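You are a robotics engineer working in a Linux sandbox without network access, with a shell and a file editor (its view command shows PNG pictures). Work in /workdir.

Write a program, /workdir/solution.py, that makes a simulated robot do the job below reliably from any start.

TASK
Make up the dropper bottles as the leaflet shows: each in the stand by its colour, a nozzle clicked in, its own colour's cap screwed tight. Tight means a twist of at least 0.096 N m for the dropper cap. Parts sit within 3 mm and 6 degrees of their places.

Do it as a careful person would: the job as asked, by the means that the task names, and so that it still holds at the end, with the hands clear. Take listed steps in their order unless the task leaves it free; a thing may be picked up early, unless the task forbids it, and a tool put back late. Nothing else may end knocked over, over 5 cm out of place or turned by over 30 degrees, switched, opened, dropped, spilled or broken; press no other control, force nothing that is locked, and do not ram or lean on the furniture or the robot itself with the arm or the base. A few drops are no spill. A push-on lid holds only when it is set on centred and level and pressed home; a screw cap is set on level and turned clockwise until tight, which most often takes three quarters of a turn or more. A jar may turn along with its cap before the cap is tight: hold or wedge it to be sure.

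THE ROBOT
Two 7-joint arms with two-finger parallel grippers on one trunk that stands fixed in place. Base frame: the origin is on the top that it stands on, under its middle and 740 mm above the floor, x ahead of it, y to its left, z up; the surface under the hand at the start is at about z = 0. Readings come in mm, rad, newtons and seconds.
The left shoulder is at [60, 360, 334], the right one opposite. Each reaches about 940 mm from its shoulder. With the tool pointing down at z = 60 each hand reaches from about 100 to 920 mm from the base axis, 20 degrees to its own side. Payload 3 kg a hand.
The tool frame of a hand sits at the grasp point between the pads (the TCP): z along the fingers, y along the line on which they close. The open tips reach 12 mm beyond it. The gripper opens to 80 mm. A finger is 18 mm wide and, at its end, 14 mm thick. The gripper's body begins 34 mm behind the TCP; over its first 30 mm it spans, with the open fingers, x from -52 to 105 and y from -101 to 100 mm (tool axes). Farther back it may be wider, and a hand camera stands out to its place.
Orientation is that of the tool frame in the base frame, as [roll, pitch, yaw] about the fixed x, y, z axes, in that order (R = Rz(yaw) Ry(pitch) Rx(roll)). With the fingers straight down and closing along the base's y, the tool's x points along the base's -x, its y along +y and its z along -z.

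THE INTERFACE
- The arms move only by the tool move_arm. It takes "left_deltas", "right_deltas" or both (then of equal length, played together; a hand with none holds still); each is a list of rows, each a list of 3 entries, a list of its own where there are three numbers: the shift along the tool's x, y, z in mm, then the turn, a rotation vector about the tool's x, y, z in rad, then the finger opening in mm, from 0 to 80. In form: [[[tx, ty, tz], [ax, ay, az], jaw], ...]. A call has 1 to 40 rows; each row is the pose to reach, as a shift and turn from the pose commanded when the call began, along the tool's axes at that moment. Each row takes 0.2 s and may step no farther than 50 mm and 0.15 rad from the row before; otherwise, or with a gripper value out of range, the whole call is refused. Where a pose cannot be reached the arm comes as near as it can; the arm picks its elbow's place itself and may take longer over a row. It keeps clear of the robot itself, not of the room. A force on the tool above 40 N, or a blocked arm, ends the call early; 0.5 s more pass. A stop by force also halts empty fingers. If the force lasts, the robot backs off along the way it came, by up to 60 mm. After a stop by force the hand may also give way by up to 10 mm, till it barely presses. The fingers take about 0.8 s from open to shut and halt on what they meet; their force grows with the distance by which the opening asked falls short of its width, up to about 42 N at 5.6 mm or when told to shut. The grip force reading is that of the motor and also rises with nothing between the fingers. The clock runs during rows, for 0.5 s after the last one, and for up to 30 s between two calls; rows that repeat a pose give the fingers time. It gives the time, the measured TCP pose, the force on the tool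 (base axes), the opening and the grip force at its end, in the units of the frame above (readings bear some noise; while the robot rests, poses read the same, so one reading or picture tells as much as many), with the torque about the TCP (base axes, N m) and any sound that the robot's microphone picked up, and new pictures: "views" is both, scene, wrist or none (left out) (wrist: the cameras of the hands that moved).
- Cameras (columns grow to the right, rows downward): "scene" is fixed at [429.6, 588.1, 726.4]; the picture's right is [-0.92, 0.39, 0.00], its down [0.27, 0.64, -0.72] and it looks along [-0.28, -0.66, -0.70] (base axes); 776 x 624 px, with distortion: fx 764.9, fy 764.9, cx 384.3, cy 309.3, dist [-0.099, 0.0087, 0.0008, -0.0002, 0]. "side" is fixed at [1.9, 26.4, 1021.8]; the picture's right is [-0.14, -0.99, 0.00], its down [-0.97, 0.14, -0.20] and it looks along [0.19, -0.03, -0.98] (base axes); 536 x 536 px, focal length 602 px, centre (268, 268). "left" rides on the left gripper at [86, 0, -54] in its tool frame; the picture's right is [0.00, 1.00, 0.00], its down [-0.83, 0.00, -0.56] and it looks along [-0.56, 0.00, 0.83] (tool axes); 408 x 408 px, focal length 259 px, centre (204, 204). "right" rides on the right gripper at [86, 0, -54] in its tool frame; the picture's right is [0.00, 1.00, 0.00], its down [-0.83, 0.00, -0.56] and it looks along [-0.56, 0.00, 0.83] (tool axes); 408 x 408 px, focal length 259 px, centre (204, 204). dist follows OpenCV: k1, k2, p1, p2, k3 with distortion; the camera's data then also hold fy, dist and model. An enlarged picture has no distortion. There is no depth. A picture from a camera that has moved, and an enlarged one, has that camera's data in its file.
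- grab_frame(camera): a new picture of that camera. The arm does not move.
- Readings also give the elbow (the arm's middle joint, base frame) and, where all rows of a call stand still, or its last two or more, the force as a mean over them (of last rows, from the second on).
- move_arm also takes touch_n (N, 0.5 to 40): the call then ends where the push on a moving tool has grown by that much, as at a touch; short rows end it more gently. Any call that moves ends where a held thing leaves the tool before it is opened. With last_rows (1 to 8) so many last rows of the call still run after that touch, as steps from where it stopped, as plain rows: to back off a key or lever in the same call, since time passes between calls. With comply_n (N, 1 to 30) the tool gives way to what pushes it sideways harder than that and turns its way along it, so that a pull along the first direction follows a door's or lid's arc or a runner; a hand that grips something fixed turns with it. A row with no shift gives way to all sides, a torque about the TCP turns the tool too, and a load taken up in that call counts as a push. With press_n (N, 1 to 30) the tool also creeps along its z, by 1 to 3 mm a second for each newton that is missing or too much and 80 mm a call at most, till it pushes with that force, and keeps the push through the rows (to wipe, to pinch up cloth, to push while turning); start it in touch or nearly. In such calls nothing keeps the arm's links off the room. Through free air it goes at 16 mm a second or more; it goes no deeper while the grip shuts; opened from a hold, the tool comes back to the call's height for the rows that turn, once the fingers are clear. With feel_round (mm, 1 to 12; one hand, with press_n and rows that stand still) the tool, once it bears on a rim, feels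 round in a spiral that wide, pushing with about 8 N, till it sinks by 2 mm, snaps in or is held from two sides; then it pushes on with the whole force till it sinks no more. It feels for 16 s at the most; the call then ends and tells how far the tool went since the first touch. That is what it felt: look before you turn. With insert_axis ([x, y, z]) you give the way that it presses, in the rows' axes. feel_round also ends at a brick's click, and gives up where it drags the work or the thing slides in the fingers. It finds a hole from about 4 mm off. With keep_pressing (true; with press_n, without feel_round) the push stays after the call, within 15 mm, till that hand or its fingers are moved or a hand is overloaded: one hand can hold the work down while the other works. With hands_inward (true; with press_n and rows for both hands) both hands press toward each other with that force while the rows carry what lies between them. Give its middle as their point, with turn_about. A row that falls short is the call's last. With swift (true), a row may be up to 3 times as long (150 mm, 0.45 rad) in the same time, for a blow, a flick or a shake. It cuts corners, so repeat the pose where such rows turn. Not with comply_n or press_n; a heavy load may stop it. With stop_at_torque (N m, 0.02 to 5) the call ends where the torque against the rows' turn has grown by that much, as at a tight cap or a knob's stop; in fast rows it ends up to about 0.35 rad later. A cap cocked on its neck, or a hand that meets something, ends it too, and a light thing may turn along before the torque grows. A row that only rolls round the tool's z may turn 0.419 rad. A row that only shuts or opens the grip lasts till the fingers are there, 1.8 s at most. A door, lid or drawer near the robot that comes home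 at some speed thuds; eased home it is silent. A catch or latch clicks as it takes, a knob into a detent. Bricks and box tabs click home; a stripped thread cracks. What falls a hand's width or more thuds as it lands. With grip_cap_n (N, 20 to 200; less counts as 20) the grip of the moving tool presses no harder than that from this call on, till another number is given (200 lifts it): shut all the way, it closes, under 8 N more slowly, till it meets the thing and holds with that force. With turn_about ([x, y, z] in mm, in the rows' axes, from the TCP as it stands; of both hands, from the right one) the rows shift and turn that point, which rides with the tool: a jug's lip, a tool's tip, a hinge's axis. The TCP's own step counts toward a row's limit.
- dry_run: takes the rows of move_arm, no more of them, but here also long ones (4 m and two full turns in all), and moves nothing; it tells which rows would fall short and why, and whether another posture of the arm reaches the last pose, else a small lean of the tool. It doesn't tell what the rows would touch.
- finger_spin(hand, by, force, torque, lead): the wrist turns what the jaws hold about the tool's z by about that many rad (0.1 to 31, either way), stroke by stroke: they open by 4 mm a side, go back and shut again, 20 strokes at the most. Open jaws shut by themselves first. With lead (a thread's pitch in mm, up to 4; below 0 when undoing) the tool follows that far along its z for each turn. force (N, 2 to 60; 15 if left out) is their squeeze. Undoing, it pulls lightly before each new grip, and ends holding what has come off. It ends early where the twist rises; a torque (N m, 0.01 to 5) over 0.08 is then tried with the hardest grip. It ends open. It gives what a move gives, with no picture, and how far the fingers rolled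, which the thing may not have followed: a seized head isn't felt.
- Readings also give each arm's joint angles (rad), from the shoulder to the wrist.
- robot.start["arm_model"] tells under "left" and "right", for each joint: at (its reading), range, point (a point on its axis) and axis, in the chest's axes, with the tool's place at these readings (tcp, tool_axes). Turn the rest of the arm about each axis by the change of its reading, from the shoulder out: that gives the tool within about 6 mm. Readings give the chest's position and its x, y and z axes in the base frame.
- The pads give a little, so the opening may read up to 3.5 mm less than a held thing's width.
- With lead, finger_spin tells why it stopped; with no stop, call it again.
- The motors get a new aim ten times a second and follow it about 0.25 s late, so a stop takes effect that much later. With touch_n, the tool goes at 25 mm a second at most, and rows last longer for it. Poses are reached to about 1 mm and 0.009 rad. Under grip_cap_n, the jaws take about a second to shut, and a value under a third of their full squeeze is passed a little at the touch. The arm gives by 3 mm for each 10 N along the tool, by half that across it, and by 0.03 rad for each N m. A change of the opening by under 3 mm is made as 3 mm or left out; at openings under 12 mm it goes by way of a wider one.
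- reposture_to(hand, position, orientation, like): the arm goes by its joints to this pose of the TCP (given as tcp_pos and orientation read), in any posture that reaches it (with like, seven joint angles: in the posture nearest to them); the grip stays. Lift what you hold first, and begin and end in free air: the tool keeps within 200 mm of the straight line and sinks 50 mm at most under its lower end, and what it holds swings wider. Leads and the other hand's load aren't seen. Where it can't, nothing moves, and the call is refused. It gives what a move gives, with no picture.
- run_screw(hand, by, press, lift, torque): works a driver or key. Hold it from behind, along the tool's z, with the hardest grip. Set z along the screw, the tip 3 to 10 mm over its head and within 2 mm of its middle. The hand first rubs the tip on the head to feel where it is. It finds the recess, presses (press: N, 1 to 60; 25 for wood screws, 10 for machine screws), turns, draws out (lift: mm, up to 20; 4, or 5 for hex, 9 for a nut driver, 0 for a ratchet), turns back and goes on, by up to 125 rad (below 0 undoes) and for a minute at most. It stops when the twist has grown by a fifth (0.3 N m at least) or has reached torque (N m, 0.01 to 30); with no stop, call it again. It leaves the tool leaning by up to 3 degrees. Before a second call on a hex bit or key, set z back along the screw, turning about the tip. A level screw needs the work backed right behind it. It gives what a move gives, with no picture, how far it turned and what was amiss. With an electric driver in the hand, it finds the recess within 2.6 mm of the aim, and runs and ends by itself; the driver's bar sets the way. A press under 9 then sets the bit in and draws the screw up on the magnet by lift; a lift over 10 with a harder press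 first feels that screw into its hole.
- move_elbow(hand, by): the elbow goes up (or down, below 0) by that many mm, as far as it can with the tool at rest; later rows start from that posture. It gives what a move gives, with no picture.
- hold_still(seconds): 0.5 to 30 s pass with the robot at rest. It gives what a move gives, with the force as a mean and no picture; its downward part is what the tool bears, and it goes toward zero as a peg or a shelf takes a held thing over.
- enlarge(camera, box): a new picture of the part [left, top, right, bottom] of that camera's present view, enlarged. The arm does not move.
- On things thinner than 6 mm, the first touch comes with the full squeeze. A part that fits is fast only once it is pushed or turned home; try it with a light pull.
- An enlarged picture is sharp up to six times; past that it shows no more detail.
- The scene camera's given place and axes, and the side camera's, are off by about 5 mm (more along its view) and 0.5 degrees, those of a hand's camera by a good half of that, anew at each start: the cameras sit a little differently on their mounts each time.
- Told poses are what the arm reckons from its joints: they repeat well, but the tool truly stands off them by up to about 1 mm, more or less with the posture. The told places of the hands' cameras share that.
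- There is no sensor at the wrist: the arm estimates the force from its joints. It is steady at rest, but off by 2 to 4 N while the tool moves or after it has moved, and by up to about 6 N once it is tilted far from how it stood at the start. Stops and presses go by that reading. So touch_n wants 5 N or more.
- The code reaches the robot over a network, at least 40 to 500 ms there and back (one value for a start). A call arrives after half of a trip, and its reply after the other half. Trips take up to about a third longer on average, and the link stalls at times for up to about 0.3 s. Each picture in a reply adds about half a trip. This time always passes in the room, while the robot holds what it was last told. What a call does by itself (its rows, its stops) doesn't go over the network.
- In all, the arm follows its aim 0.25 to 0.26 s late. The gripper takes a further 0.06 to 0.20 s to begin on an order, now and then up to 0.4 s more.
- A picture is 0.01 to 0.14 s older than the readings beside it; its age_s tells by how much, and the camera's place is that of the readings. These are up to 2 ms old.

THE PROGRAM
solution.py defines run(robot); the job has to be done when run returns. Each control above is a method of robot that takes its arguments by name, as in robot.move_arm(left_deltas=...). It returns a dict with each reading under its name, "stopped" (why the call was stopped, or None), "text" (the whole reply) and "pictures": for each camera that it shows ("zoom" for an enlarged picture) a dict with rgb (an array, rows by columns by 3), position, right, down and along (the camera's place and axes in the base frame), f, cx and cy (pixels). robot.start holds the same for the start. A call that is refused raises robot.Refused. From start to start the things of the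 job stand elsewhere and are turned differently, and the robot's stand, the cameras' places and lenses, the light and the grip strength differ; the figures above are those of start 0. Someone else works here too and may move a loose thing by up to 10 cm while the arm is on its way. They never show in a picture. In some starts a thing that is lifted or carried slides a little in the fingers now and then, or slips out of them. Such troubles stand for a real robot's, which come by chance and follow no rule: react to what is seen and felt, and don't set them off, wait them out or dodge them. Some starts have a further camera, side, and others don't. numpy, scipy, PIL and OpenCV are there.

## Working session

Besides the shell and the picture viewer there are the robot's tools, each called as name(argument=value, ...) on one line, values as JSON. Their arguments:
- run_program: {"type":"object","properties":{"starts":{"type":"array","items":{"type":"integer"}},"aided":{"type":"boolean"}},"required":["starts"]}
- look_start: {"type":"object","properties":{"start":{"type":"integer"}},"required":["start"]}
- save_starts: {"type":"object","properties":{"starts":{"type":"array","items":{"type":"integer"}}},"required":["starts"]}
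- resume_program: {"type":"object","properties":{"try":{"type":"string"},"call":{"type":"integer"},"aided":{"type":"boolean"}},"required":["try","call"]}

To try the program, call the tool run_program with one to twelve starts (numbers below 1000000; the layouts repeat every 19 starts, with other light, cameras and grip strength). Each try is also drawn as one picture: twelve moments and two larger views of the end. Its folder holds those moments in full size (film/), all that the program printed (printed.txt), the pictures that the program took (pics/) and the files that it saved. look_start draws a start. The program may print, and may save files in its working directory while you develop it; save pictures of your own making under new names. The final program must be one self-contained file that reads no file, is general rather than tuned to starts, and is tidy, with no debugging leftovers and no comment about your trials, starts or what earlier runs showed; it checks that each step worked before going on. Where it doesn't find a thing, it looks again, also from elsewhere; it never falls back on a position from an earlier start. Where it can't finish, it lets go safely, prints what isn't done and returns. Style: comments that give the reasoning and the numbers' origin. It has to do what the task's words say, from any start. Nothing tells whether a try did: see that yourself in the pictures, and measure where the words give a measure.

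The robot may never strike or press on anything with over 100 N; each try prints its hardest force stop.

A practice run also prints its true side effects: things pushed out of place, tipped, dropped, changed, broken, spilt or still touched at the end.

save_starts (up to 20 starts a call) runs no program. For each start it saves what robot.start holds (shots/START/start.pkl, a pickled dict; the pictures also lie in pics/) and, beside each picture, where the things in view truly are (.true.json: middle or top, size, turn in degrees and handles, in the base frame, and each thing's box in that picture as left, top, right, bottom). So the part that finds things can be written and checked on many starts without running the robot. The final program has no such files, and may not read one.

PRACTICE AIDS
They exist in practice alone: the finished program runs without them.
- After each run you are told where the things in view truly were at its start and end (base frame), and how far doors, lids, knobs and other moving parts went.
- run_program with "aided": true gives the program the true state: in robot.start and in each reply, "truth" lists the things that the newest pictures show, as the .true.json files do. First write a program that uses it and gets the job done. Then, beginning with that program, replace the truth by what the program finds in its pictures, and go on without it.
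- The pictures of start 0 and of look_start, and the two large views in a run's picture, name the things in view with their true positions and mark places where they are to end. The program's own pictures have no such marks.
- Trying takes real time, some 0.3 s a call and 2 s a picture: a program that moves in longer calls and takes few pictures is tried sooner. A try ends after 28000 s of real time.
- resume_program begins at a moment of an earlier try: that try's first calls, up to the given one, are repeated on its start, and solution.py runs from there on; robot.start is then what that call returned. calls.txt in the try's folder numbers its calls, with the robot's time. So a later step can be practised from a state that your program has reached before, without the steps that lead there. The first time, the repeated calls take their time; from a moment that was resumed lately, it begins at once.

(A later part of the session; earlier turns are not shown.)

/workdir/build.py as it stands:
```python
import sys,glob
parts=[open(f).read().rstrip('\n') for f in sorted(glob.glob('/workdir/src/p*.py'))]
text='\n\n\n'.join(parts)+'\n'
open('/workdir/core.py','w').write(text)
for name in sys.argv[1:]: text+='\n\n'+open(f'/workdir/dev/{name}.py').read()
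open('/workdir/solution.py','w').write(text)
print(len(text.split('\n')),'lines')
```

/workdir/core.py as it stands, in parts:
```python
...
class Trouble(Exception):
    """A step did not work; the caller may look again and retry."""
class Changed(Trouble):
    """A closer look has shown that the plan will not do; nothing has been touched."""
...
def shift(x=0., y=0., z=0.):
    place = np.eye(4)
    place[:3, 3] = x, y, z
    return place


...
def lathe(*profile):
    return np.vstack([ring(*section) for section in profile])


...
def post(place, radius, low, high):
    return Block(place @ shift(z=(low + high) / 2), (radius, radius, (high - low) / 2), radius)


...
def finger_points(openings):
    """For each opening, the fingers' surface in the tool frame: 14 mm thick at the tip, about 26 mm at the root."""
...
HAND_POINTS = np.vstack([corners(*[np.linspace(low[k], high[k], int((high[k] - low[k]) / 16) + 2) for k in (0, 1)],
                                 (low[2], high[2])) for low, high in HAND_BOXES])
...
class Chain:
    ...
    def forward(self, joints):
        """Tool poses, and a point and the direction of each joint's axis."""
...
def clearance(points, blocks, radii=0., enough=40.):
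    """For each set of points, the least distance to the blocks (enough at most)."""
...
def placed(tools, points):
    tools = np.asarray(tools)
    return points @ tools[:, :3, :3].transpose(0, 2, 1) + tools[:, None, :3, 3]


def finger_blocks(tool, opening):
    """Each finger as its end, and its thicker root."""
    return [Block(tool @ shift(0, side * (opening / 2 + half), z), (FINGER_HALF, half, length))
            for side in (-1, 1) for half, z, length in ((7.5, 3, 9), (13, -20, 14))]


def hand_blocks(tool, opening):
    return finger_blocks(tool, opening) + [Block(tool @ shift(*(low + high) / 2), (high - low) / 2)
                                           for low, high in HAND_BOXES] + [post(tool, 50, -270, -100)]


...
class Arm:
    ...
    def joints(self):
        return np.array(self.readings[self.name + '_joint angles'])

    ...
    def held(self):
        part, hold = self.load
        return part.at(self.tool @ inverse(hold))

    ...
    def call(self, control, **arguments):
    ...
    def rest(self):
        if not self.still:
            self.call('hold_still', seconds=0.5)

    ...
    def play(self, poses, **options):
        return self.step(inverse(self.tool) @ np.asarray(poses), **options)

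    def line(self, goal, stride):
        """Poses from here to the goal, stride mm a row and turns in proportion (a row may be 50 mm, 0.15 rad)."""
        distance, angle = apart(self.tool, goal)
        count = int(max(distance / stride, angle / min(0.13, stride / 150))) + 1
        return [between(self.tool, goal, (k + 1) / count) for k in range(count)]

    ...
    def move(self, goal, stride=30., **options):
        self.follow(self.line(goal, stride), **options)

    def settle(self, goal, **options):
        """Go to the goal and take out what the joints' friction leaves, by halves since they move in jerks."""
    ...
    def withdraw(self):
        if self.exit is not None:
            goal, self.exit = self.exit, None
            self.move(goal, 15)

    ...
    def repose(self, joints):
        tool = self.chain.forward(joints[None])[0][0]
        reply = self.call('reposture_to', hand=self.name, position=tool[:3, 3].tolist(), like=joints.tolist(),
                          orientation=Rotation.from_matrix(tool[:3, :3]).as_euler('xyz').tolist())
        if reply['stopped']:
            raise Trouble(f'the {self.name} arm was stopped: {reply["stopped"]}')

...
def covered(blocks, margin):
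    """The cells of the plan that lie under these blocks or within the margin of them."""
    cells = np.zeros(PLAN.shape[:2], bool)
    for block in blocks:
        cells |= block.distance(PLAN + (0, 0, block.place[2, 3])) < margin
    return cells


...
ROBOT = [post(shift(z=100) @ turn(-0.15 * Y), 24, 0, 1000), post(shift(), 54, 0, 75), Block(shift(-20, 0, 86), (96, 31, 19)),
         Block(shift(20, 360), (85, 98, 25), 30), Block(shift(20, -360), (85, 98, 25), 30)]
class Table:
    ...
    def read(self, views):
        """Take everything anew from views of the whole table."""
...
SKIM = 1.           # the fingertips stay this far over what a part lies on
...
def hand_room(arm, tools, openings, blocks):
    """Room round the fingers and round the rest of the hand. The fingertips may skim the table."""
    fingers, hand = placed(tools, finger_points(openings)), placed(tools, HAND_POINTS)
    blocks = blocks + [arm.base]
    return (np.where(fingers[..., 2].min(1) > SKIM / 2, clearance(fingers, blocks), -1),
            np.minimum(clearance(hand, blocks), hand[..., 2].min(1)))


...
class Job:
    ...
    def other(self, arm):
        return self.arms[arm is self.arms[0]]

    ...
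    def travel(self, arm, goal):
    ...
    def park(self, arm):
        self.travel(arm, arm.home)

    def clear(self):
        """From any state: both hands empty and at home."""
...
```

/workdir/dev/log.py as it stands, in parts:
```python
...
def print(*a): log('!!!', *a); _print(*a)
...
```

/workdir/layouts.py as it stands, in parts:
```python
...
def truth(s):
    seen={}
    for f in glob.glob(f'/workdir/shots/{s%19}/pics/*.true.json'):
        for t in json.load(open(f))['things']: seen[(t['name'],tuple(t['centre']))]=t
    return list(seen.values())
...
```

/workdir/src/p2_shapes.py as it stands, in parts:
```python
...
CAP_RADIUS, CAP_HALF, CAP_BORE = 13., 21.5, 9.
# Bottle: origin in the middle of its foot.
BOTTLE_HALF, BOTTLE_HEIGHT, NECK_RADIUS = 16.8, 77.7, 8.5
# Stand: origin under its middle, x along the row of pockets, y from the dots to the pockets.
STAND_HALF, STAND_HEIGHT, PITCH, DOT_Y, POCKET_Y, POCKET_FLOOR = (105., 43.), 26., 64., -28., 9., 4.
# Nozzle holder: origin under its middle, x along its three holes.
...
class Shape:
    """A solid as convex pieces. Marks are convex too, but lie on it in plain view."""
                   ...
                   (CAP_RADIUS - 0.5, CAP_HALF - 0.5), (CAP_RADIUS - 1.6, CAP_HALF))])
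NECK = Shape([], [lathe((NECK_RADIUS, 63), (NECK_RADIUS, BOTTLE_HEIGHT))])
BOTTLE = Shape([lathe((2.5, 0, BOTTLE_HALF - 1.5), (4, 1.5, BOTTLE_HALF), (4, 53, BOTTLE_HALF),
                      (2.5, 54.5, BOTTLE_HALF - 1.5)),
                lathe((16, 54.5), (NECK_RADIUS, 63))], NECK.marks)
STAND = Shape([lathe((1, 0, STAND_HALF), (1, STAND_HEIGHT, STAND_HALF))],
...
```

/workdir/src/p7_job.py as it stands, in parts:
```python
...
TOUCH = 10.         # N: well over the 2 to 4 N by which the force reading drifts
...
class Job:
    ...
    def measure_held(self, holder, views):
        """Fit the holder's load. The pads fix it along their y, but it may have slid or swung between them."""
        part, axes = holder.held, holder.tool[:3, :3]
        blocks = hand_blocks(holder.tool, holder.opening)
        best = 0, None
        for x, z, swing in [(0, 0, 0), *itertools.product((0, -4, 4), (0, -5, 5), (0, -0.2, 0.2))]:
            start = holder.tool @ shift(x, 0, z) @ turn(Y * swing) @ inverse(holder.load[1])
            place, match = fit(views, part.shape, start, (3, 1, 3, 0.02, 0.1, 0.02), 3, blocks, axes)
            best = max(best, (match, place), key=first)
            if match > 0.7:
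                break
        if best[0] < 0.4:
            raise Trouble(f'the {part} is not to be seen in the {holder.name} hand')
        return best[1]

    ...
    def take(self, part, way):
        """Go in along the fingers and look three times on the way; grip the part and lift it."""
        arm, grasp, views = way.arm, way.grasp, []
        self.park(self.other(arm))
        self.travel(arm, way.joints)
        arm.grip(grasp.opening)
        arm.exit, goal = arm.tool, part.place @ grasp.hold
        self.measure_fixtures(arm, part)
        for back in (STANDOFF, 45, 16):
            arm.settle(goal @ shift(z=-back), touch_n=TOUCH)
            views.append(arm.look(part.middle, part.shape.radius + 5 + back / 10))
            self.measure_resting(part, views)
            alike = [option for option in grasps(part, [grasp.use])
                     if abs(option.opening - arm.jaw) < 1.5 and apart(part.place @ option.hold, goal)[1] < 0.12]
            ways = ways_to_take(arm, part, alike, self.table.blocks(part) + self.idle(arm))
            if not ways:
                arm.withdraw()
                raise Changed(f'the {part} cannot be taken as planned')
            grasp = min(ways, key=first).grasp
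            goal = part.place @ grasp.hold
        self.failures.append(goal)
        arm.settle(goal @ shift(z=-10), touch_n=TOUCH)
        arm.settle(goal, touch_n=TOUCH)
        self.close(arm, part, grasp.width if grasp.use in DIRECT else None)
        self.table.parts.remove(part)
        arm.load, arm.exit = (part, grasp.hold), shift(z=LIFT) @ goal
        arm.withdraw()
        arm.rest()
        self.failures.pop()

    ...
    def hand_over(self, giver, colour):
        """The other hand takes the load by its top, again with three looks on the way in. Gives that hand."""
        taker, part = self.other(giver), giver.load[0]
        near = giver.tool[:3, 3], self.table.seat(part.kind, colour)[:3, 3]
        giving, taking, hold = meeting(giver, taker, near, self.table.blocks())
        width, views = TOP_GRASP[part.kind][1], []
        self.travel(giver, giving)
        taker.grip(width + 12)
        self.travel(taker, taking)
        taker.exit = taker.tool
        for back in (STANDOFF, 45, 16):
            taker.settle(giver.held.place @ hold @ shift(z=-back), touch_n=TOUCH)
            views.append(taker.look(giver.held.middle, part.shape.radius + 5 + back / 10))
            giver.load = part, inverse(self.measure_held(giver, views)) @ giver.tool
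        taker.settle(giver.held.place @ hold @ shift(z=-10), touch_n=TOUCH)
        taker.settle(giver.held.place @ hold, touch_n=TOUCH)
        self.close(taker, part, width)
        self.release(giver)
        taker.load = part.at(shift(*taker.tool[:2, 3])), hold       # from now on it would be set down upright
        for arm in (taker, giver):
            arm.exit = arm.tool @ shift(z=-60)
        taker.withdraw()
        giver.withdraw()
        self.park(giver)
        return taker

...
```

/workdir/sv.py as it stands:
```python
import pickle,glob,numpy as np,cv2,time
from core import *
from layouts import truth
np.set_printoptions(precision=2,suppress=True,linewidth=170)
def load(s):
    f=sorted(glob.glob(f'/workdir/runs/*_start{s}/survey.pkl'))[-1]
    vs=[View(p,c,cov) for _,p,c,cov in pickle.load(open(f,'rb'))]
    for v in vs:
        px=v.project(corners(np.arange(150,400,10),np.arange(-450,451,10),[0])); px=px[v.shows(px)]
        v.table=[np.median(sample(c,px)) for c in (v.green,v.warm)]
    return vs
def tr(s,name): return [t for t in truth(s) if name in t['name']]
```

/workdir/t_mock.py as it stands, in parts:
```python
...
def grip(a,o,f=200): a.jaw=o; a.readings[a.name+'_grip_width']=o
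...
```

```bash
cd /workdir && cat t_plan.py | head -50; python - <<'EOF'
import re
def sub(f,a,b,n=1):
    s=open(f).read(); assert s.count(a)>=1,(f,a); open(f,'w').write(s.replace(a,b) if n==0 else s.replace(a,b,n))
sub('src/p2_shapes.py',"""# Bottle: origin in the middle of its foot.
BOTTLE_HALF, BOTTLE_HEIGHT, NECK_RADIUS = 16.8, 77.7, 8.5""","""# Bottle: origin in the middle of its foot. Its wall is clear, so what shows is the paint within.
BOTTLE_HALF, PAINT_HALF, BOTTLE_HEIGHT, NECK_RADIUS = 17., 16.25, 77.9, 8.55""")
sub('src/p2_shapes.py',"""NECK = Shape([], [lathe((NECK_RADIUS, 63), (NECK_RADIUS, BOTTLE_HEIGHT))])
BOTTLE = Shape([lathe((2.5, 0, BOTTLE_HALF - 1.5), (4, 1.5, BOTTLE_HALF), (4, 53, BOTTLE_HALF),
                      (2.5, 54.5, BOTTLE_HALF - 1.5)),
                lathe((16, 54.5), (NECK_RADIUS, 63))], NECK.marks)""","""NECK = Shape([], [lathe((NECK_RADIUS, 65.5), (NECK_RADIUS, BOTTLE_HEIGHT))])
BOTTLE = Shape([lathe((0.2, 0, PAINT_HALF - 3.3), (3.1, 3.3, PAINT_HALF), (3.1, 54.2, PAINT_HALF),
                      (0.7, 56.6, PAINT_HALF - 2.4)),
                lathe((15.8, 56.6), (NECK_RADIUS, 65.5))], NECK.marks)""")
sub('src/p2_shapes.py',"26., 64., -28., 9., 4.","26., 64., -28., 9., 3.9")
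sub('src/p7_job.py',"blocks = hand_blocks(holder.tool, holder.opening)","blocks = finger_blocks(holder.tool, holder.opening)")
sub('src/p7_job.py',"arm.settle(goal @ shift(z=-back), touch_n=TOUCH)","arm.move(goal @ shift(z=-back), 20, touch_n=TOUCH)")
sub('src/p7_job.py',"taker.settle(giver.held.place @ hold @ shift(z=-back), touch_n=TOUCH)","taker.move(giver.held.place @ hold @ shift(z=-back), 20, touch_n=TOUCH)")
EOF
python -c "
from sv import *
for s in range(19):
    for t in truth(s):
        if any(k in t['name'] for k in ('paint bottle','dropper cap','dropper nozzle')):
            c=np.array(t['centre'][:2]); d=min(np.linalg.norm(c-(60,y)) for y in (360,-360))
            if d<215: print(s,t['name'],c,round(d),t['yaw'])
"
```

```text
from sv import *
import sys
def arms(s):
    R=pickle.load(open(sorted(glob.glob(f'/workdir/runs/*_start{s}/readings.pkl'))[-1],'rb'))
    A=[Arm(None,n,R) for n in ('left','right')]
    for a in A: R[a.name+'_joint angles']=a.home.tolist(); R[a.name+'_grip_width']=40
    return A
if __name__=='__main__':
  for s in map(int,sys.argv[1:]):
    T=pickle.load(open(f'v/world{s}.pkl','rb')); A=arms(s); t0=time.time(); print('==',s)
    for k,kind in enumerate(STEPS):
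        T.stage=dict.fromkeys(COLOURS,k+1)
        out=[]
        for c in COLOURS:
            for a,o in (A,A[::-1]):
                p,q,cost=ways_to_seat(a,kind,top_hold(kind,0),T.seat(kind,c),T.blocks(c)+o.blocks(o.home))
                out.append(f'{c[0]}{a.name[0].upper()}:{np.isfinite(cost).sum()}/{cost.min():.1f}')
        print('  seat',kind,' '.join(out))
        T.stage=dict.fromkeys(COLOURS,k)
        for p in [p for p in T.parts if p.kind==kind]:
            out=[]
            for a,o in (A,A[::-1]):
                W=ways_to_take(a,p,('fit','give','move'),T.blocks(p)+o.blocks(o.home))
                for use in ('fit','give','move'):
                    w=[x for x in W if x.grasp.use==use]
                    if w: out.append(f'{a.name[0].upper()}{use}:{len(w)}/{min(x.cost for x in w):.1f}')
            print('   ',p,p.middle.round(),'L' if p.leans else '',' '.join(out))
        T.parts=[p for p in T.parts if p.kind!=kind]
    print('  time',round(time.time()-t0,1))
0 paint bottle [129. 237.] 141 61.0
0 dropper nozzle [ 138. -169.] 206 164.0
0 dropper cap [ 257. -365.] 197 110.0
0 dropper cap [ 253. -273.] 212 103.0
1 dropper cap [ 141. -183.] 195 129.0
1 dropper cap [ 222. -266.] 187 -81.0
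2 dropper cap [ 215. -213.] 214 -67.0
3 dropper cap [ 190. -295.] 145 -9.0
3 dropper cap [ 271. -319.] 215 173.0
4 paint bottle [145. 209.] 173 -179.0
5 paint bottle [188. 270.] 156 148.0
5 paint bottle [249. 344.] 190 -15.0
5 dropper cap [ 218. -246.] 195 -20.0
6 paint bottle [ 90. 156.] 206 -97.0
6 dropper cap [ 206. -234.] 193 48.0
7 dropper cap [ 233. -269.] 195 -67.0
8 paint bottle [171. 193.] 201 -74.0
9 dropper cap [ 226. -269.] 189 174.0
10 dropper cap [ 245. -280.] 202 -18.0
11 dropper nozzle [ 228. -269.] 191 69.0
11 dropper cap [ 174. -201.] 196 -47.0
13 paint bottle [105. 166.] 199 -155.0
14 paint bottle [ 84. 151.] 210 86.0
14 dropper nozzle [ 153. -246.] 147 -154.0
14 dropper cap [ 246. -323.] 190 138.0
15 paint bottle [177. 427.] 135 -105.0
16 paint bottle [159. 450.] 134 105.0
16 paint bottle [233. 331.] 175 31.0
17 dropper cap [ 121. -225.] 148 120.0
17 dropper cap [ 258. -282.] 213 94.0
```

```bash
cd /workdir && python build.py log >/dev/null; python t_probe.py | grep -v mast; cat dev/probe.py; grep -n -B3 -A1 "robot's body" runs/018_start1/log.txt | cut -c1-330 | head -20
```

```text
base l z=110 shoulder/fore:-1 base/back:15 base/fing:22
base l z=50 shoulder/fore:23 base/body:23 links/fore:40
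base l z=13 base/cam:29 plate/cam:39 shoulder/fore:50
base r z=110 shoulder/wrist:-2 base/body:6 base/back:12
base l z=50 base/body:14 shoulder/fore:26 base/fore:53
base l z=110 shoulder/wrist:-6 base/cam:6 base/body:7
base l z=13 shoulder/wrist:1 base/body:17 plate/body:22
base l z=110 shoulder/wrist:-0 base/body:22 shoulder/fore:55
base l z=13 shoulder/wrist:3 base/wrist:16 shoulder/fore:21
base l z=13 base/body:25 shoulder/fore:36 base/fore:49
base r z=110 shoulder/fore:-5 base/body:8 shoulder/wrist:31
base r z=110 shoulder/wrist:-10 base/back:3 base/body:13
base l z=13 base/body:20 shoulder/fore:28 plate/body:35
base l z=110 base/cam:14 base/body:16 shoulder/fore:21
base r z=13 base/wrist:-14 shoulder/fore:13 links/wrist:20
base r z=13 base/body:27 plate/body:31 shoulder/fore:51
base l z=50 base/cam:24 shoulder/fore:37 base/fore:56
base r z=110 base/body:6 shoulder/fore:48 base/fing:68
base r z=50 shoulder/fore:-13 base/body:10 base/fore:22
base r z=110 shoulder/wrist:-6 base/body:12 shoulder/fore:53
base r z=50 base/body:16 shoulder/fore:42 plate/body:55
base r z=13 base/body:11 shoulder/fore:42 plate/body:46
base r z=13 plate/body:22 shoulder/wrist:22 base/body:23
base l z=13 base/body:7 shoulder/fore:25 base/fore:36
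base r z=50 base/body:16 shoulder/wrist:34 plate/body:55
base l z=50 base/body:6 shoulder/fore:6 base/back:6
base r z=50 shoulder/wrist:-7 base/body:12 base/wrist:46
base l z=13 base/cam:13 plate/body:28 base/body:31
base r z=50 base/cam:14 shoulder/fore:28 links/fore:48
base l z=13 base/body:13 shoulder/fore:27 base/fore:37
base r z=13 base/body:9 base/back:9 shoulder/fore:16
base r z=13 base/body:8 shoulder/fore:34 plate/body:47
base r z=110 shoulder/fore:-1 base/body:7 shoulder/wrist:14
base l z=13 base/cam:17 shoulder/fore:52 base/fore:68
base l z=50 shoulder/fore:21 base/body:25 plate/body:41
base r z=110 shoulder/wrist:1 base/body:22 shoulder/fore:43
base l z=13 plate/body:24 base/body:28 shoulder/wrist:39
base r z=13 base/back:20 base/fing:26 base/body:33
base l z=13 shoulder/wrist:19 base/body:20 base/wrist:27
base r z=50 base/body:16 shoulder/fore:41 plate/body:62
base r z=13 base/body:15 shoulder/wrist:22 plate/body:25
base l z=13 base/cam:12 shoulder/fore:38 plate/fing:54
base r z=110 shoulder/fore:1 base/body:9 base/fore:36
base l z=13 plate/body:17 base/body:26 shoulder/wrist:37
def run(robot):
    J = Job(robot); J.clear(); rng = np.random.default_rng(1); out = []
    L, R = J.arms; shown = 0
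    for n in range(150):
        a = J.arms[n % 2]; o = J.other(a)
        what = ('base', 'base', 'mast')[n % 3]
        c = np.array([60, -a.side*360, 0.]) if what == 'base' else np.zeros(3)
        az = a.side*rng.uniform(0, 1.5) if what == 'base' else rng.uniform(-1.2, 1.2)
        z = rng.choice([13, 50, 110])
        Rm = turn(Z*rng.uniform(-np.pi, np.pi)) @ turn(Y*(np.pi + rng.choice([0, 0, .3, -.3, .6, -.6])))
        poses = np.array([shift(*c + heading(az)*r + Z*z) @ Rm for r in np.linspace(280, 80, 38)])
        q, ok = a.chain.solve(poses[:1])
        if not ok[0] or np.minimum(q - a.chain.low, a.chain.high - q).min() < .25: continue
        top = shift(z=430 - z) @ poses[0]; top[:2, 3] = 340, 0
        qt, ok = a.chain.solve([top], q[0])
        if not ok[0]: continue
        try: a.repose(qt[0])
        except Trouble as e: log('no', e); continue
        steps = inverse(a.tool) @ np.concatenate([[shift(z=150) @ poses[0]], poses])
        r = robot.dry_run(**{a.name + '_deltas': [[s[:3, 3].tolist(), rotation_of(s).tolist(), 30.] for s in steps]})
        if shown < 3: log(r['text'][:900], list(r)); shown += 1
        out.append((a.name, what, poses, q[0], o.joints, r['text']))
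        J.park(a)
    pickle.dump(out, open('probe.pkl', 'wb')); pickle.dump(dict(robot.start, pictures=None), open('readings.pkl', 'wb'))
61-      112.4 l move_arm 3 {'touch_n': 10.0} p=[218.7, -253.5, 61.0] F=[-0.1, -0.4, 0.3] Mz=0.15 w=37.5  
62-      114.2 l move_arm 1  p=[218.7, -253.3, 59.7] F=[-0.2, -0.8, 0.3] Mz=0.18 w=37.5  
63-   measure_resting cap #7 match=0.83 fits=1 d=[-0.04  0.08 -0.03] w=[-0. -0. -0.] at=[ 220.8  -266.57   13.08]
64:      116.3 l move_arm 2 {'touch_n': 10.0} p=[218.7, -254.9, 52.5] F=[-0.1, -0.4, -0.2] Mz=0.16 w=37.5  ["left hand out of reach, approached as far as the arm can: row 1 (row 1: the arm would meet the robot's body; short by 6.0 mm and 0.0 rad)"]
65-!!! the left arm fell short by 21 mm and 0.00 rad; looking again
--
86-      163.6 l move_arm 3 {'touch_n': 10.0} p=[218.9, -253.0, 60.9] F=[0.9, 0.6, 0.5] Mz=0.24 w=37.5  
87-      165.4 l move_arm 1  p=[218.8, -253.0, 60.1] F=[1.2, 0.4, 0.8] Mz=0.19 w=37.5  
88-   measure_resting cap #9 match=0.83 fits=1 d=[-0.02  0.1   0.1 ] w=[ 0. -0. -0.] at=[ 220.79 -266.41   13.34]
89:      167.6 l move_arm 2 {'touch_n': 10.0} p=[218.6, -254.9, 53.4] F=[0.1, 0.3, 0.3] Mz=0.18 w=37.5  ["left hand out of reach, approached as far as the arm can: row 1 (row 1: the arm would meet the robot's body; short by 7.0 mm and 0.0 rad)"]
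90-!!! the left arm fell short by 22 mm and 0.01 rad; looking again
--
111-      214.8 l move_arm 3 {'touch_n': 10.0} p=[218.7, -253.3, 61.5] F=[-1.1, 0.0, 0.5] Mz=0.2 w=38.2  
112-      216.6 l move_arm 1  p=[218.5, -252.9, 61.0] F=[-0.9, 0.1, 0.4] Mz=0.22 w=38.2  
113-   measure_resting cap #11 match=0.83 fits=1 d=[-0.02 -0.07 -0.25] w=[ 0. -0. -0.] at=[ 220.88 -266.19   13.15]
114:      218.8 l move_arm 2 {'touch_n': 10.0} p=[219.0, -254.0, 53.7] F=[-1.5, 0.5, 0.3] Mz=0.1 w=38.2  ["left hand out of reach, approached as far as the arm can: row 1 (row 1: the arm would meet the robot's body; short by 7.0 mm and 0.0 rad)"]
115-!!! the left arm fell short by 22 mm and 0.01 rad; looking again
--
141-      274.8 l move_arm 1  p=[218.1, -253.0, 59.7] F=[-0.5, -0.1, 0.7] Mz=0.11 w=38.2  
142-      276.7 l move_arm 1  p=[218.1, -253.1, 59.9] F=[-0.6, -0.1, 0.8] Mz=0.11 w=38.2  
```

```bash
cd /workdir && cat > ed.py <<'EOF'
import glob
def sub(f,a,b):
    f=glob.glob(f'/workdir/src/{f}*')[0] if not f.startswith('dev') else '/workdir/'+f
    s=open(f).read(); assert s.count(a)==1,(f,s.count(a),a); open(f,'w').write(s.replace(a,b))
EOF
python - <<'EOF'
from ed import sub
sub('p4',"""FOREARM_BALLS = ((0., 85), (0.25, 80), (0.5, 70), (0.75, 70), (1., 85))    # share of the way to the elbow, radius
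""","""FOREARM_BALLS = ((0., 85), (0.25, 80), (0.5, 70), (0.75, 70), (1., 85))    # share of the way to the elbow, radius
BASES = [post(shift(60, y), 80, 0, 330) for y in (-360, 360)]              # the columns under the shoulders
""")
sub('p4',"self.base = post(shift(*self.chain.points[0, :2]), 80, 0, 330)","self.base = BASES[self.side > 0]")
sub('p5',"covered(ROBOT[1:] + [post(shift(60, y), 80, 0, 330) for y in (-360, 360)], 4)","covered(ROBOT[1:] + BASES, 4)")
sub('p6','''def hand_room(arm, tools, openings, blocks):
    """Room round the fingers and round the rest of the hand. The fingertips may skim the table."""
    fingers, hand = placed(tools, finger_points(openings)), placed(tools, HAND_POINTS)
    blocks = blocks + [arm.base]
    return (np.where(fingers[..., 2].min(1) > SKIM / 2, clearance(fingers, blocks), -1),
            np.minimum(clearance(hand, blocks), hand[..., 2].min(1)))''','''def hand_room(tools, openings, blocks):
    """Room round the fingers, which may skim the table, and round the rest of the hand.

    The robot's own guard halts a hand 6 to 30 mm from an arm's base, so the room there counts half.
    """
    fingers, hand = placed(tools, finger_points(openings)), placed(tools, HAND_POINTS)
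    return (np.where(fingers[..., 2].min(1) > SKIM / 2, clearance(fingers, blocks + BASES), -1),
            np.min([clearance(hand, blocks), clearance(hand, BASES) / 2, hand[..., 2].min(1)], 0))''')
sub('p6',"hand_room(arm, tools[alive]","hand_room(tools[alive]")
sub('p6',"hand_room(arm, [arm.tool","hand_room([arm.tool")
sub('p6',"clearance(points, blocks + [arm.base])","clearance(points, blocks + BASES)")
sub('p4','''    def repose(self, joints):
        tool = self.chain.forward(joints[None])[0][0]
        reply = self.call('reposture_to', hand=self.name, position=tool[:3, 3].tolist(), like=joints.tolist(),
                          orientation=Rotation.from_matrix(tool[:3, :3]).as_euler('xyz').tolist())
        if reply['stopped']:''','''    def repose(self, joints):
        """Go by the joints to the last of these postures; in halves, if the robot will not do it in one."""
        tool = self.chain.forward(joints[-1:])[0][0]
        try:
            reply = self.call('reposture_to', hand=self.name, position=tool[:3, 3].tolist(), like=joints[-1].tolist(),
                              orientation=Rotation.from_matrix(tool[:3, :3]).as_euler('xyz').tolist())
        except Changed:
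            if len(joints) < 6:
                raise
            for half in np.array_split(joints, 2):
                self.repose(half)
            return
        if reply['stopped']:''')
sub('p4',"raise Trouble(f'the {self.name} arm refuses: {refusal}') from None","raise Changed(f'the {self.name} arm refuses: {refusal}') from None")
sub('p4',"raise Trouble(f'the {self.name} arm fell short by","raise Changed(f'the {self.name} arm fell short by")
sub('p0','''"""A closer look has shown that the plan will not do; nothing has been touched."""''','''"""The plan will not do, but nothing on the table has been disturbed."""''')
sub('p7',"arm.repose(joints[-1])","arm.repose(joints)")
sub('p7','''        arm, grasp, views = way.arm, way.grasp, []
        self.park(self.other(arm))
        self.travel(arm, way.joints)
        arm.grip(grasp.opening)
        arm.exit, goal = arm.tool, part.place @ grasp.hold
''','''        arm, grasp, views = way.arm, way.grasp, []
        goal = part.place @ grasp.hold
        self.failures.append(goal)      # struck off again if all goes well
        self.park(self.other(arm))
        self.travel(arm, way.joints)
        arm.grip(grasp.opening)
        arm.exit = arm.tool
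''')
sub('p7','''            if not ways:
                arm.withdraw()
''','''            if not ways:
''')
sub('p7','''        self.failures.append(goal)
        arm.settle(goal @ shift(z=-10)''','''        arm.settle(goal @ shift(z=-10)''')
sub('p7','''        arm.play(arm.line(shift(z=-3) @ goal, 4), touch_n=8)
        arm.rest()
        return''','''        stopped = arm.play(arm.line(shift(z=-3) @ goal, 4), touch_n=8)['stopped']
        arm.rest()
        if not stopped:     # take the push out, or the hand would sink once it opens
            arm.play([shift(z=max(arm.tool[2, 3] - goal[2, 3] + 3, 0)) @ arm.tool])
        return''')
sub('p7','''                print(f'{change}; planning anew')
''','''                print(f'{change}; planning anew')
                self.clear()
''')
EOF
sed -i 's/Arm.repose=lambda a,q:(LOG.append(.>.),setq(a,q))/Arm.repose=lambda a,q:(LOG.append(">"),setq(a,q[-1]))/' t_mock.py
python build.py log; (python t_mock.py q 0 1 2 3 4 5 & python t_mock.py q 6 7 8 9 10 11; wait) 2>&1 | cut -c1-200
```

```text
1909 lines
== 6 ok 20 
== 7 ok 17 
== 8 ok 22 
   nozzle[355. -53.] l:move/31/3.4 >>>>PUT[ 340. -360.] 
== 9 ok 21 
   nozzle[ 424. -108.] l:move/18/2.3 >>>>>PUT[340. 320.] 
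   nozzle[ 345. -139.] l:move/31/7.0 >>>>>>PUT[ 340. -360.] 
== 10 ok 18 
   nozzle[ 436. -165.] l:move/31/2.8 >>>>PUT[420. 240.] 
== 11 ok 20 
   red cap[ 529. -290.] r:move/43/6.6 >>>>>PUT[300. 320.] 
== 0 ok 29 
   nozzle[ 138. -169.] l:move/33/3.8 >>>PUT[300.  80.] 
   nozzle[327. -87.] l:move/17/2.3 >>>>>>PUT[300. 120.] 
== 1 ok 21 
   nozzle[ 297. -118.] l:move/18/1.8 >>>>PUT[ 300. -360.] 
   blue cap[ 222. -266.] l:move/43/3.8 >>>PUT[ 220. -280.] 
== 2 ok 21 
   nozzle[ 343. -211.] l:move/25/3.3 >>>>PUT[220. -80.] 
   nozzle[149. -57.] l:move/31/2.9 >>>>PUT[ 460. -240.] 
== 3 ok 20 
   nozzle[415.  11.] r:move/33/4.7 >>>>PUT[340. 360.] 
   red cap[ 402. -243.] l:move/26/0.3 >>>>PUT[ 420. -320.] 
== 4 ok 20 
   nozzle[199. -95.] l:move/17/0.3 >>PUT[ 260. -360.] 
   yellow cap[  85. -121.] l:move/26/0.9 >>>>>PUT[340. 360.] 
== 5 ok 21 
   nozzle[427. -47.] l:move/20/2.7 >>>>PUT[ 420. -320.] 
```

run_program(starts=[6,1])

```text
start 6: the program ran to its end; ended at 3643 s after 2754 calls; force stops 0; side effects: none; picture: runs/020_start6/film.png
truly, at the start (base frame, mm): bottle stand middle [257.0, 11.0, 13.0], turned -154.0 degrees; paint bottle middle [90.0, 156.0, 39.0], turned -97.0 degrees; paint bottle middle [446.0, 189.0, 39.0], turned -82.0 degrees; paint bottle middle [287.0, 207.0, 39.0], turned 149.0 degrees; dropper nozzle middle [417.0, 10.0, 6.0], turned 158.0 degrees; dropper cap middle [488.0, -328.0, 13.0], turned 4.0 degrees; dropper nozzle middle [456.0, -127.0, 6.0], turned -50.0 degrees; dropper cap middle [206.0, -234.0, 13.0], turned 48.0 degrees; dropper nozzle middle [476.0, -268.0, 6.0], turned -62.0 degrees; dropper cap middle [378.0, -305.0, 13.0], turned -96.0 degrees; dropper leaflet middle [609.0, 6.0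, 133.0], turned -88.0 degrees; paint pot middle [630.0, -470.0, 44.0], turned -93.0 degrees; box lid middle [595.0, 460.0, 147.0], turned -90.0 degrees; storage box middle [595.0, 460.0, 76.0], turned -90.0 degrees; paint pot middle [580.0, -560.0, 44.0], turned -66.0 degrees; nozzle holder middle [330.0, -175.0, 8.0], turned -90.0 degrees
truly, at the end (base frame, mm): bottle stand middle [261.0, 7.0, 13.0], turned -160.0 degrees; paint bottle middle [302.0, 275.0, 17.0], turned 134.0 degrees; paint bottle middle [255.0, -333.0, 17.0], turned 149.0 degrees; paint bottle middle [347.0, -193.0, 33.0], turned 89.0 degrees; dropper nozzle middle [370.0, -236.0, 33.0], turned -151.0 degrees; dropper cap middle [338.0, 238.0, 17.0], turned 44.0 degrees; dropper nozzle middle [336.0, 240.0, 17.0], turned -136.0 degrees; dropper cap middle [296.0, -357.0, 17.0], turned -121.0 degrees; dropper nozzle middle [297.0, -358.0, 17.0], turned -121.0 degrees; dropper cap middle [373.0, -241.0, 33.0], turned 29.0 degrees; box lid middle [595.0, 460.0, 147.0], turned -90.0 degrees
e red cap cannot be taken as planned; planning anew
the red cap cannot be taken as planned; planning anew
the yellow cap cannot be taken as planned; planning anew
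the yellow cap cannot be taken as planned; planning anew
the yellow cap cannot be taken as planned; planning anew
the yellow cap cannot be taken as planned; planning anew
the work does not get on; looking again
the blue cap cannot be taken as planned; planning anew
the blue cap cannot be taken as planned; planning anew
the blue cap cannot be taken as planned; planning anew
the blue cap cannot be taken as planned; planning anew
the blue cap cannot be taken as planned; planning anew
the blue cap cannot be taken as planned; planning anew
the blue cap is no longer where it was; looking again
the red cap cannot be taken as planned; planning anew
the red cap cannot be taken as planned; planning anew
the yellow cap cannot be taken as planned; planning anew
the yellow cap cannot be taken as planned; planning anew
the yellow cap cannot be taken as planned; planning anew
the red cap cannot be taken as planned; planning anew
the red cap cannot be taken as planned; planning anew
the red cap cannot be taken as planned; planning anew
the yellow cap cannot be taken as planned; planning anew
the yellow cap cannot be taken as planned; planning anew
the red cap cannot be taken as planned; planning anew
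the red cap cannot be taken as planned; planning anew
the yellow cap cannot be taken as planned; planning anew
the yellow cap cannot be taken as planned; planning anew
the red cap cannot be taken as planned; planning anew
the red cap cannot be taken as planned; planning anew
the red cap cannot be taken as planned; planning anew
the red cap cannot be taken as planned; planning anew
the yellow cap cannot be taken as planned; planning anew
the yellow cap cannot be taken as planned; planning anew
the red cap cannot be taken as planned; planning anew
the red cap cannot be taken as planned; planning anew
the yellow cap cannot be taken as planned; planning anew
the yellow cap cannot be taken as planned; planning anew
the yellow cap cannot be taken as planned; planning anew
the red cap cannot be taken as planned; planning anew
the red cap cannot be taken as planned; planning anew
the yellow cap cannot be taken as planned; planning anew
the yellow cap cannot be taken as planned; planning anew
the red cap cannot be taken as planned; planning anew
the work does not get on; looking again
Not done: red cap, yellow cap, blue cap

start 1: the program ran to its end; ended at 1820 s after 1890 calls; force stops 0; side effects: pressed on the robot itself with the arm or base; picture: runs/020_start1/film.png
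truly, at the start (base frame, mm): bottle stand middle [350.0, 29.0, 13.0], turned 48.0 degrees; paint bottle middle [245.0, 188.0, 39.0], turned -118.0 degrees; paint bottle middle [421.0, 212.0, 39.0], turned 36.0 degrees; paint bottle middle [121.0, 53.0, 39.0], turned 84.0 degrees; dropper nozzle middle [203.0, -149.0, 6.0], turned -25.0 degrees; dropper cap middle [411.0, -350.0, 13.0], turned -57.0 degrees; dropper nozzle middle [296.0, -118.0, 6.0], turned -177.0 degrees; dropper cap middle [141.0, -183.0, 13.0], turned 129.0 degrees; dropper nozzle middle [413.0, -217.0, 6.0], turned 133.0 degrees; dropper cap middle [222.0, -266.0, 13.0], turned -81.0 degrees; dropper leaflet middle [587.0, -85.0, 133.0], turned -85.0 degrees; box lid middle [595.0, 460.0, 147.0], turned -90.0 degrees; paint pot middle [630.0, -470.0, 44.0], turned -93.0 degrees; nozzle holder middle [330.0, -175.0, 8.0], turned -90.0 degrees; paint pot middle [580.0, -560.0, 44.0], turned -66.0 degrees; storage box middle [595.0, 460.0, 76.0], turned -90.0 degrees
truly, at the end (base frame, mm): bottle stand middle [352.0, 28.0, 13.0], turned 48.0 degrees; paint bottle middle [462.0, 41.0, 17.0], turned 83.0 degrees; paint bottle middle [344.0, 36.0, 43.0], turned 48.0 degrees; paint bottle middle [431.0, -57.0, 17.0], turned -85.0 degrees; dropper nozzle middle [344.0, 36.0, 92.0], turned 167.0 degrees; dropper cap middle [468.0, 88.0, 18.0], turned -8.0 degrees; dropper nozzle middle [469.0, 90.0, 17.0], turned -8.0 degrees; dropper cap middle [344.0, 36.0, 90.0], turned 138.0 degrees; dropper nozzle middle [428.0, -9.0, 17.0], turned -175.0 degrees; dropper cap middle [427.0, -4.0, 17.0], turned -176.0 degrees; box lid middle [595.0, 460.0, 147.0], turned -90.0 degrees
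the red cap is not home; looking again
the yellow cap does not go down on its thread; looking again
the right arm cannot get to its place; looking again
the right arm was stopped: stopped in row 1 (right hand): the arm was blocked (arm near the robot's body); the commanded pose is now the measured one; looking again
the right arm cannot get to its place; looking again
the right arm was stopped: stopped in row 3 (right hand): the force on the tool changed by as much as was asked; the commanded pose now lies on the row's line, as far along as the tool got; looking again
the right arm was stopped: stopped in row 3 (right hand): the force on the tool changed by as much as was asked; the commanded pose now lies on the row's line, as far along as the tool got; looking again
there is no way to take the red cap; looking again
there is no way to take the red cap; looking again
there is no way to take the red cap; looking again
there is no way to take the red cap; looking again
there is no way to take the red cap; looking again
Not done: red cap, blue cap
```

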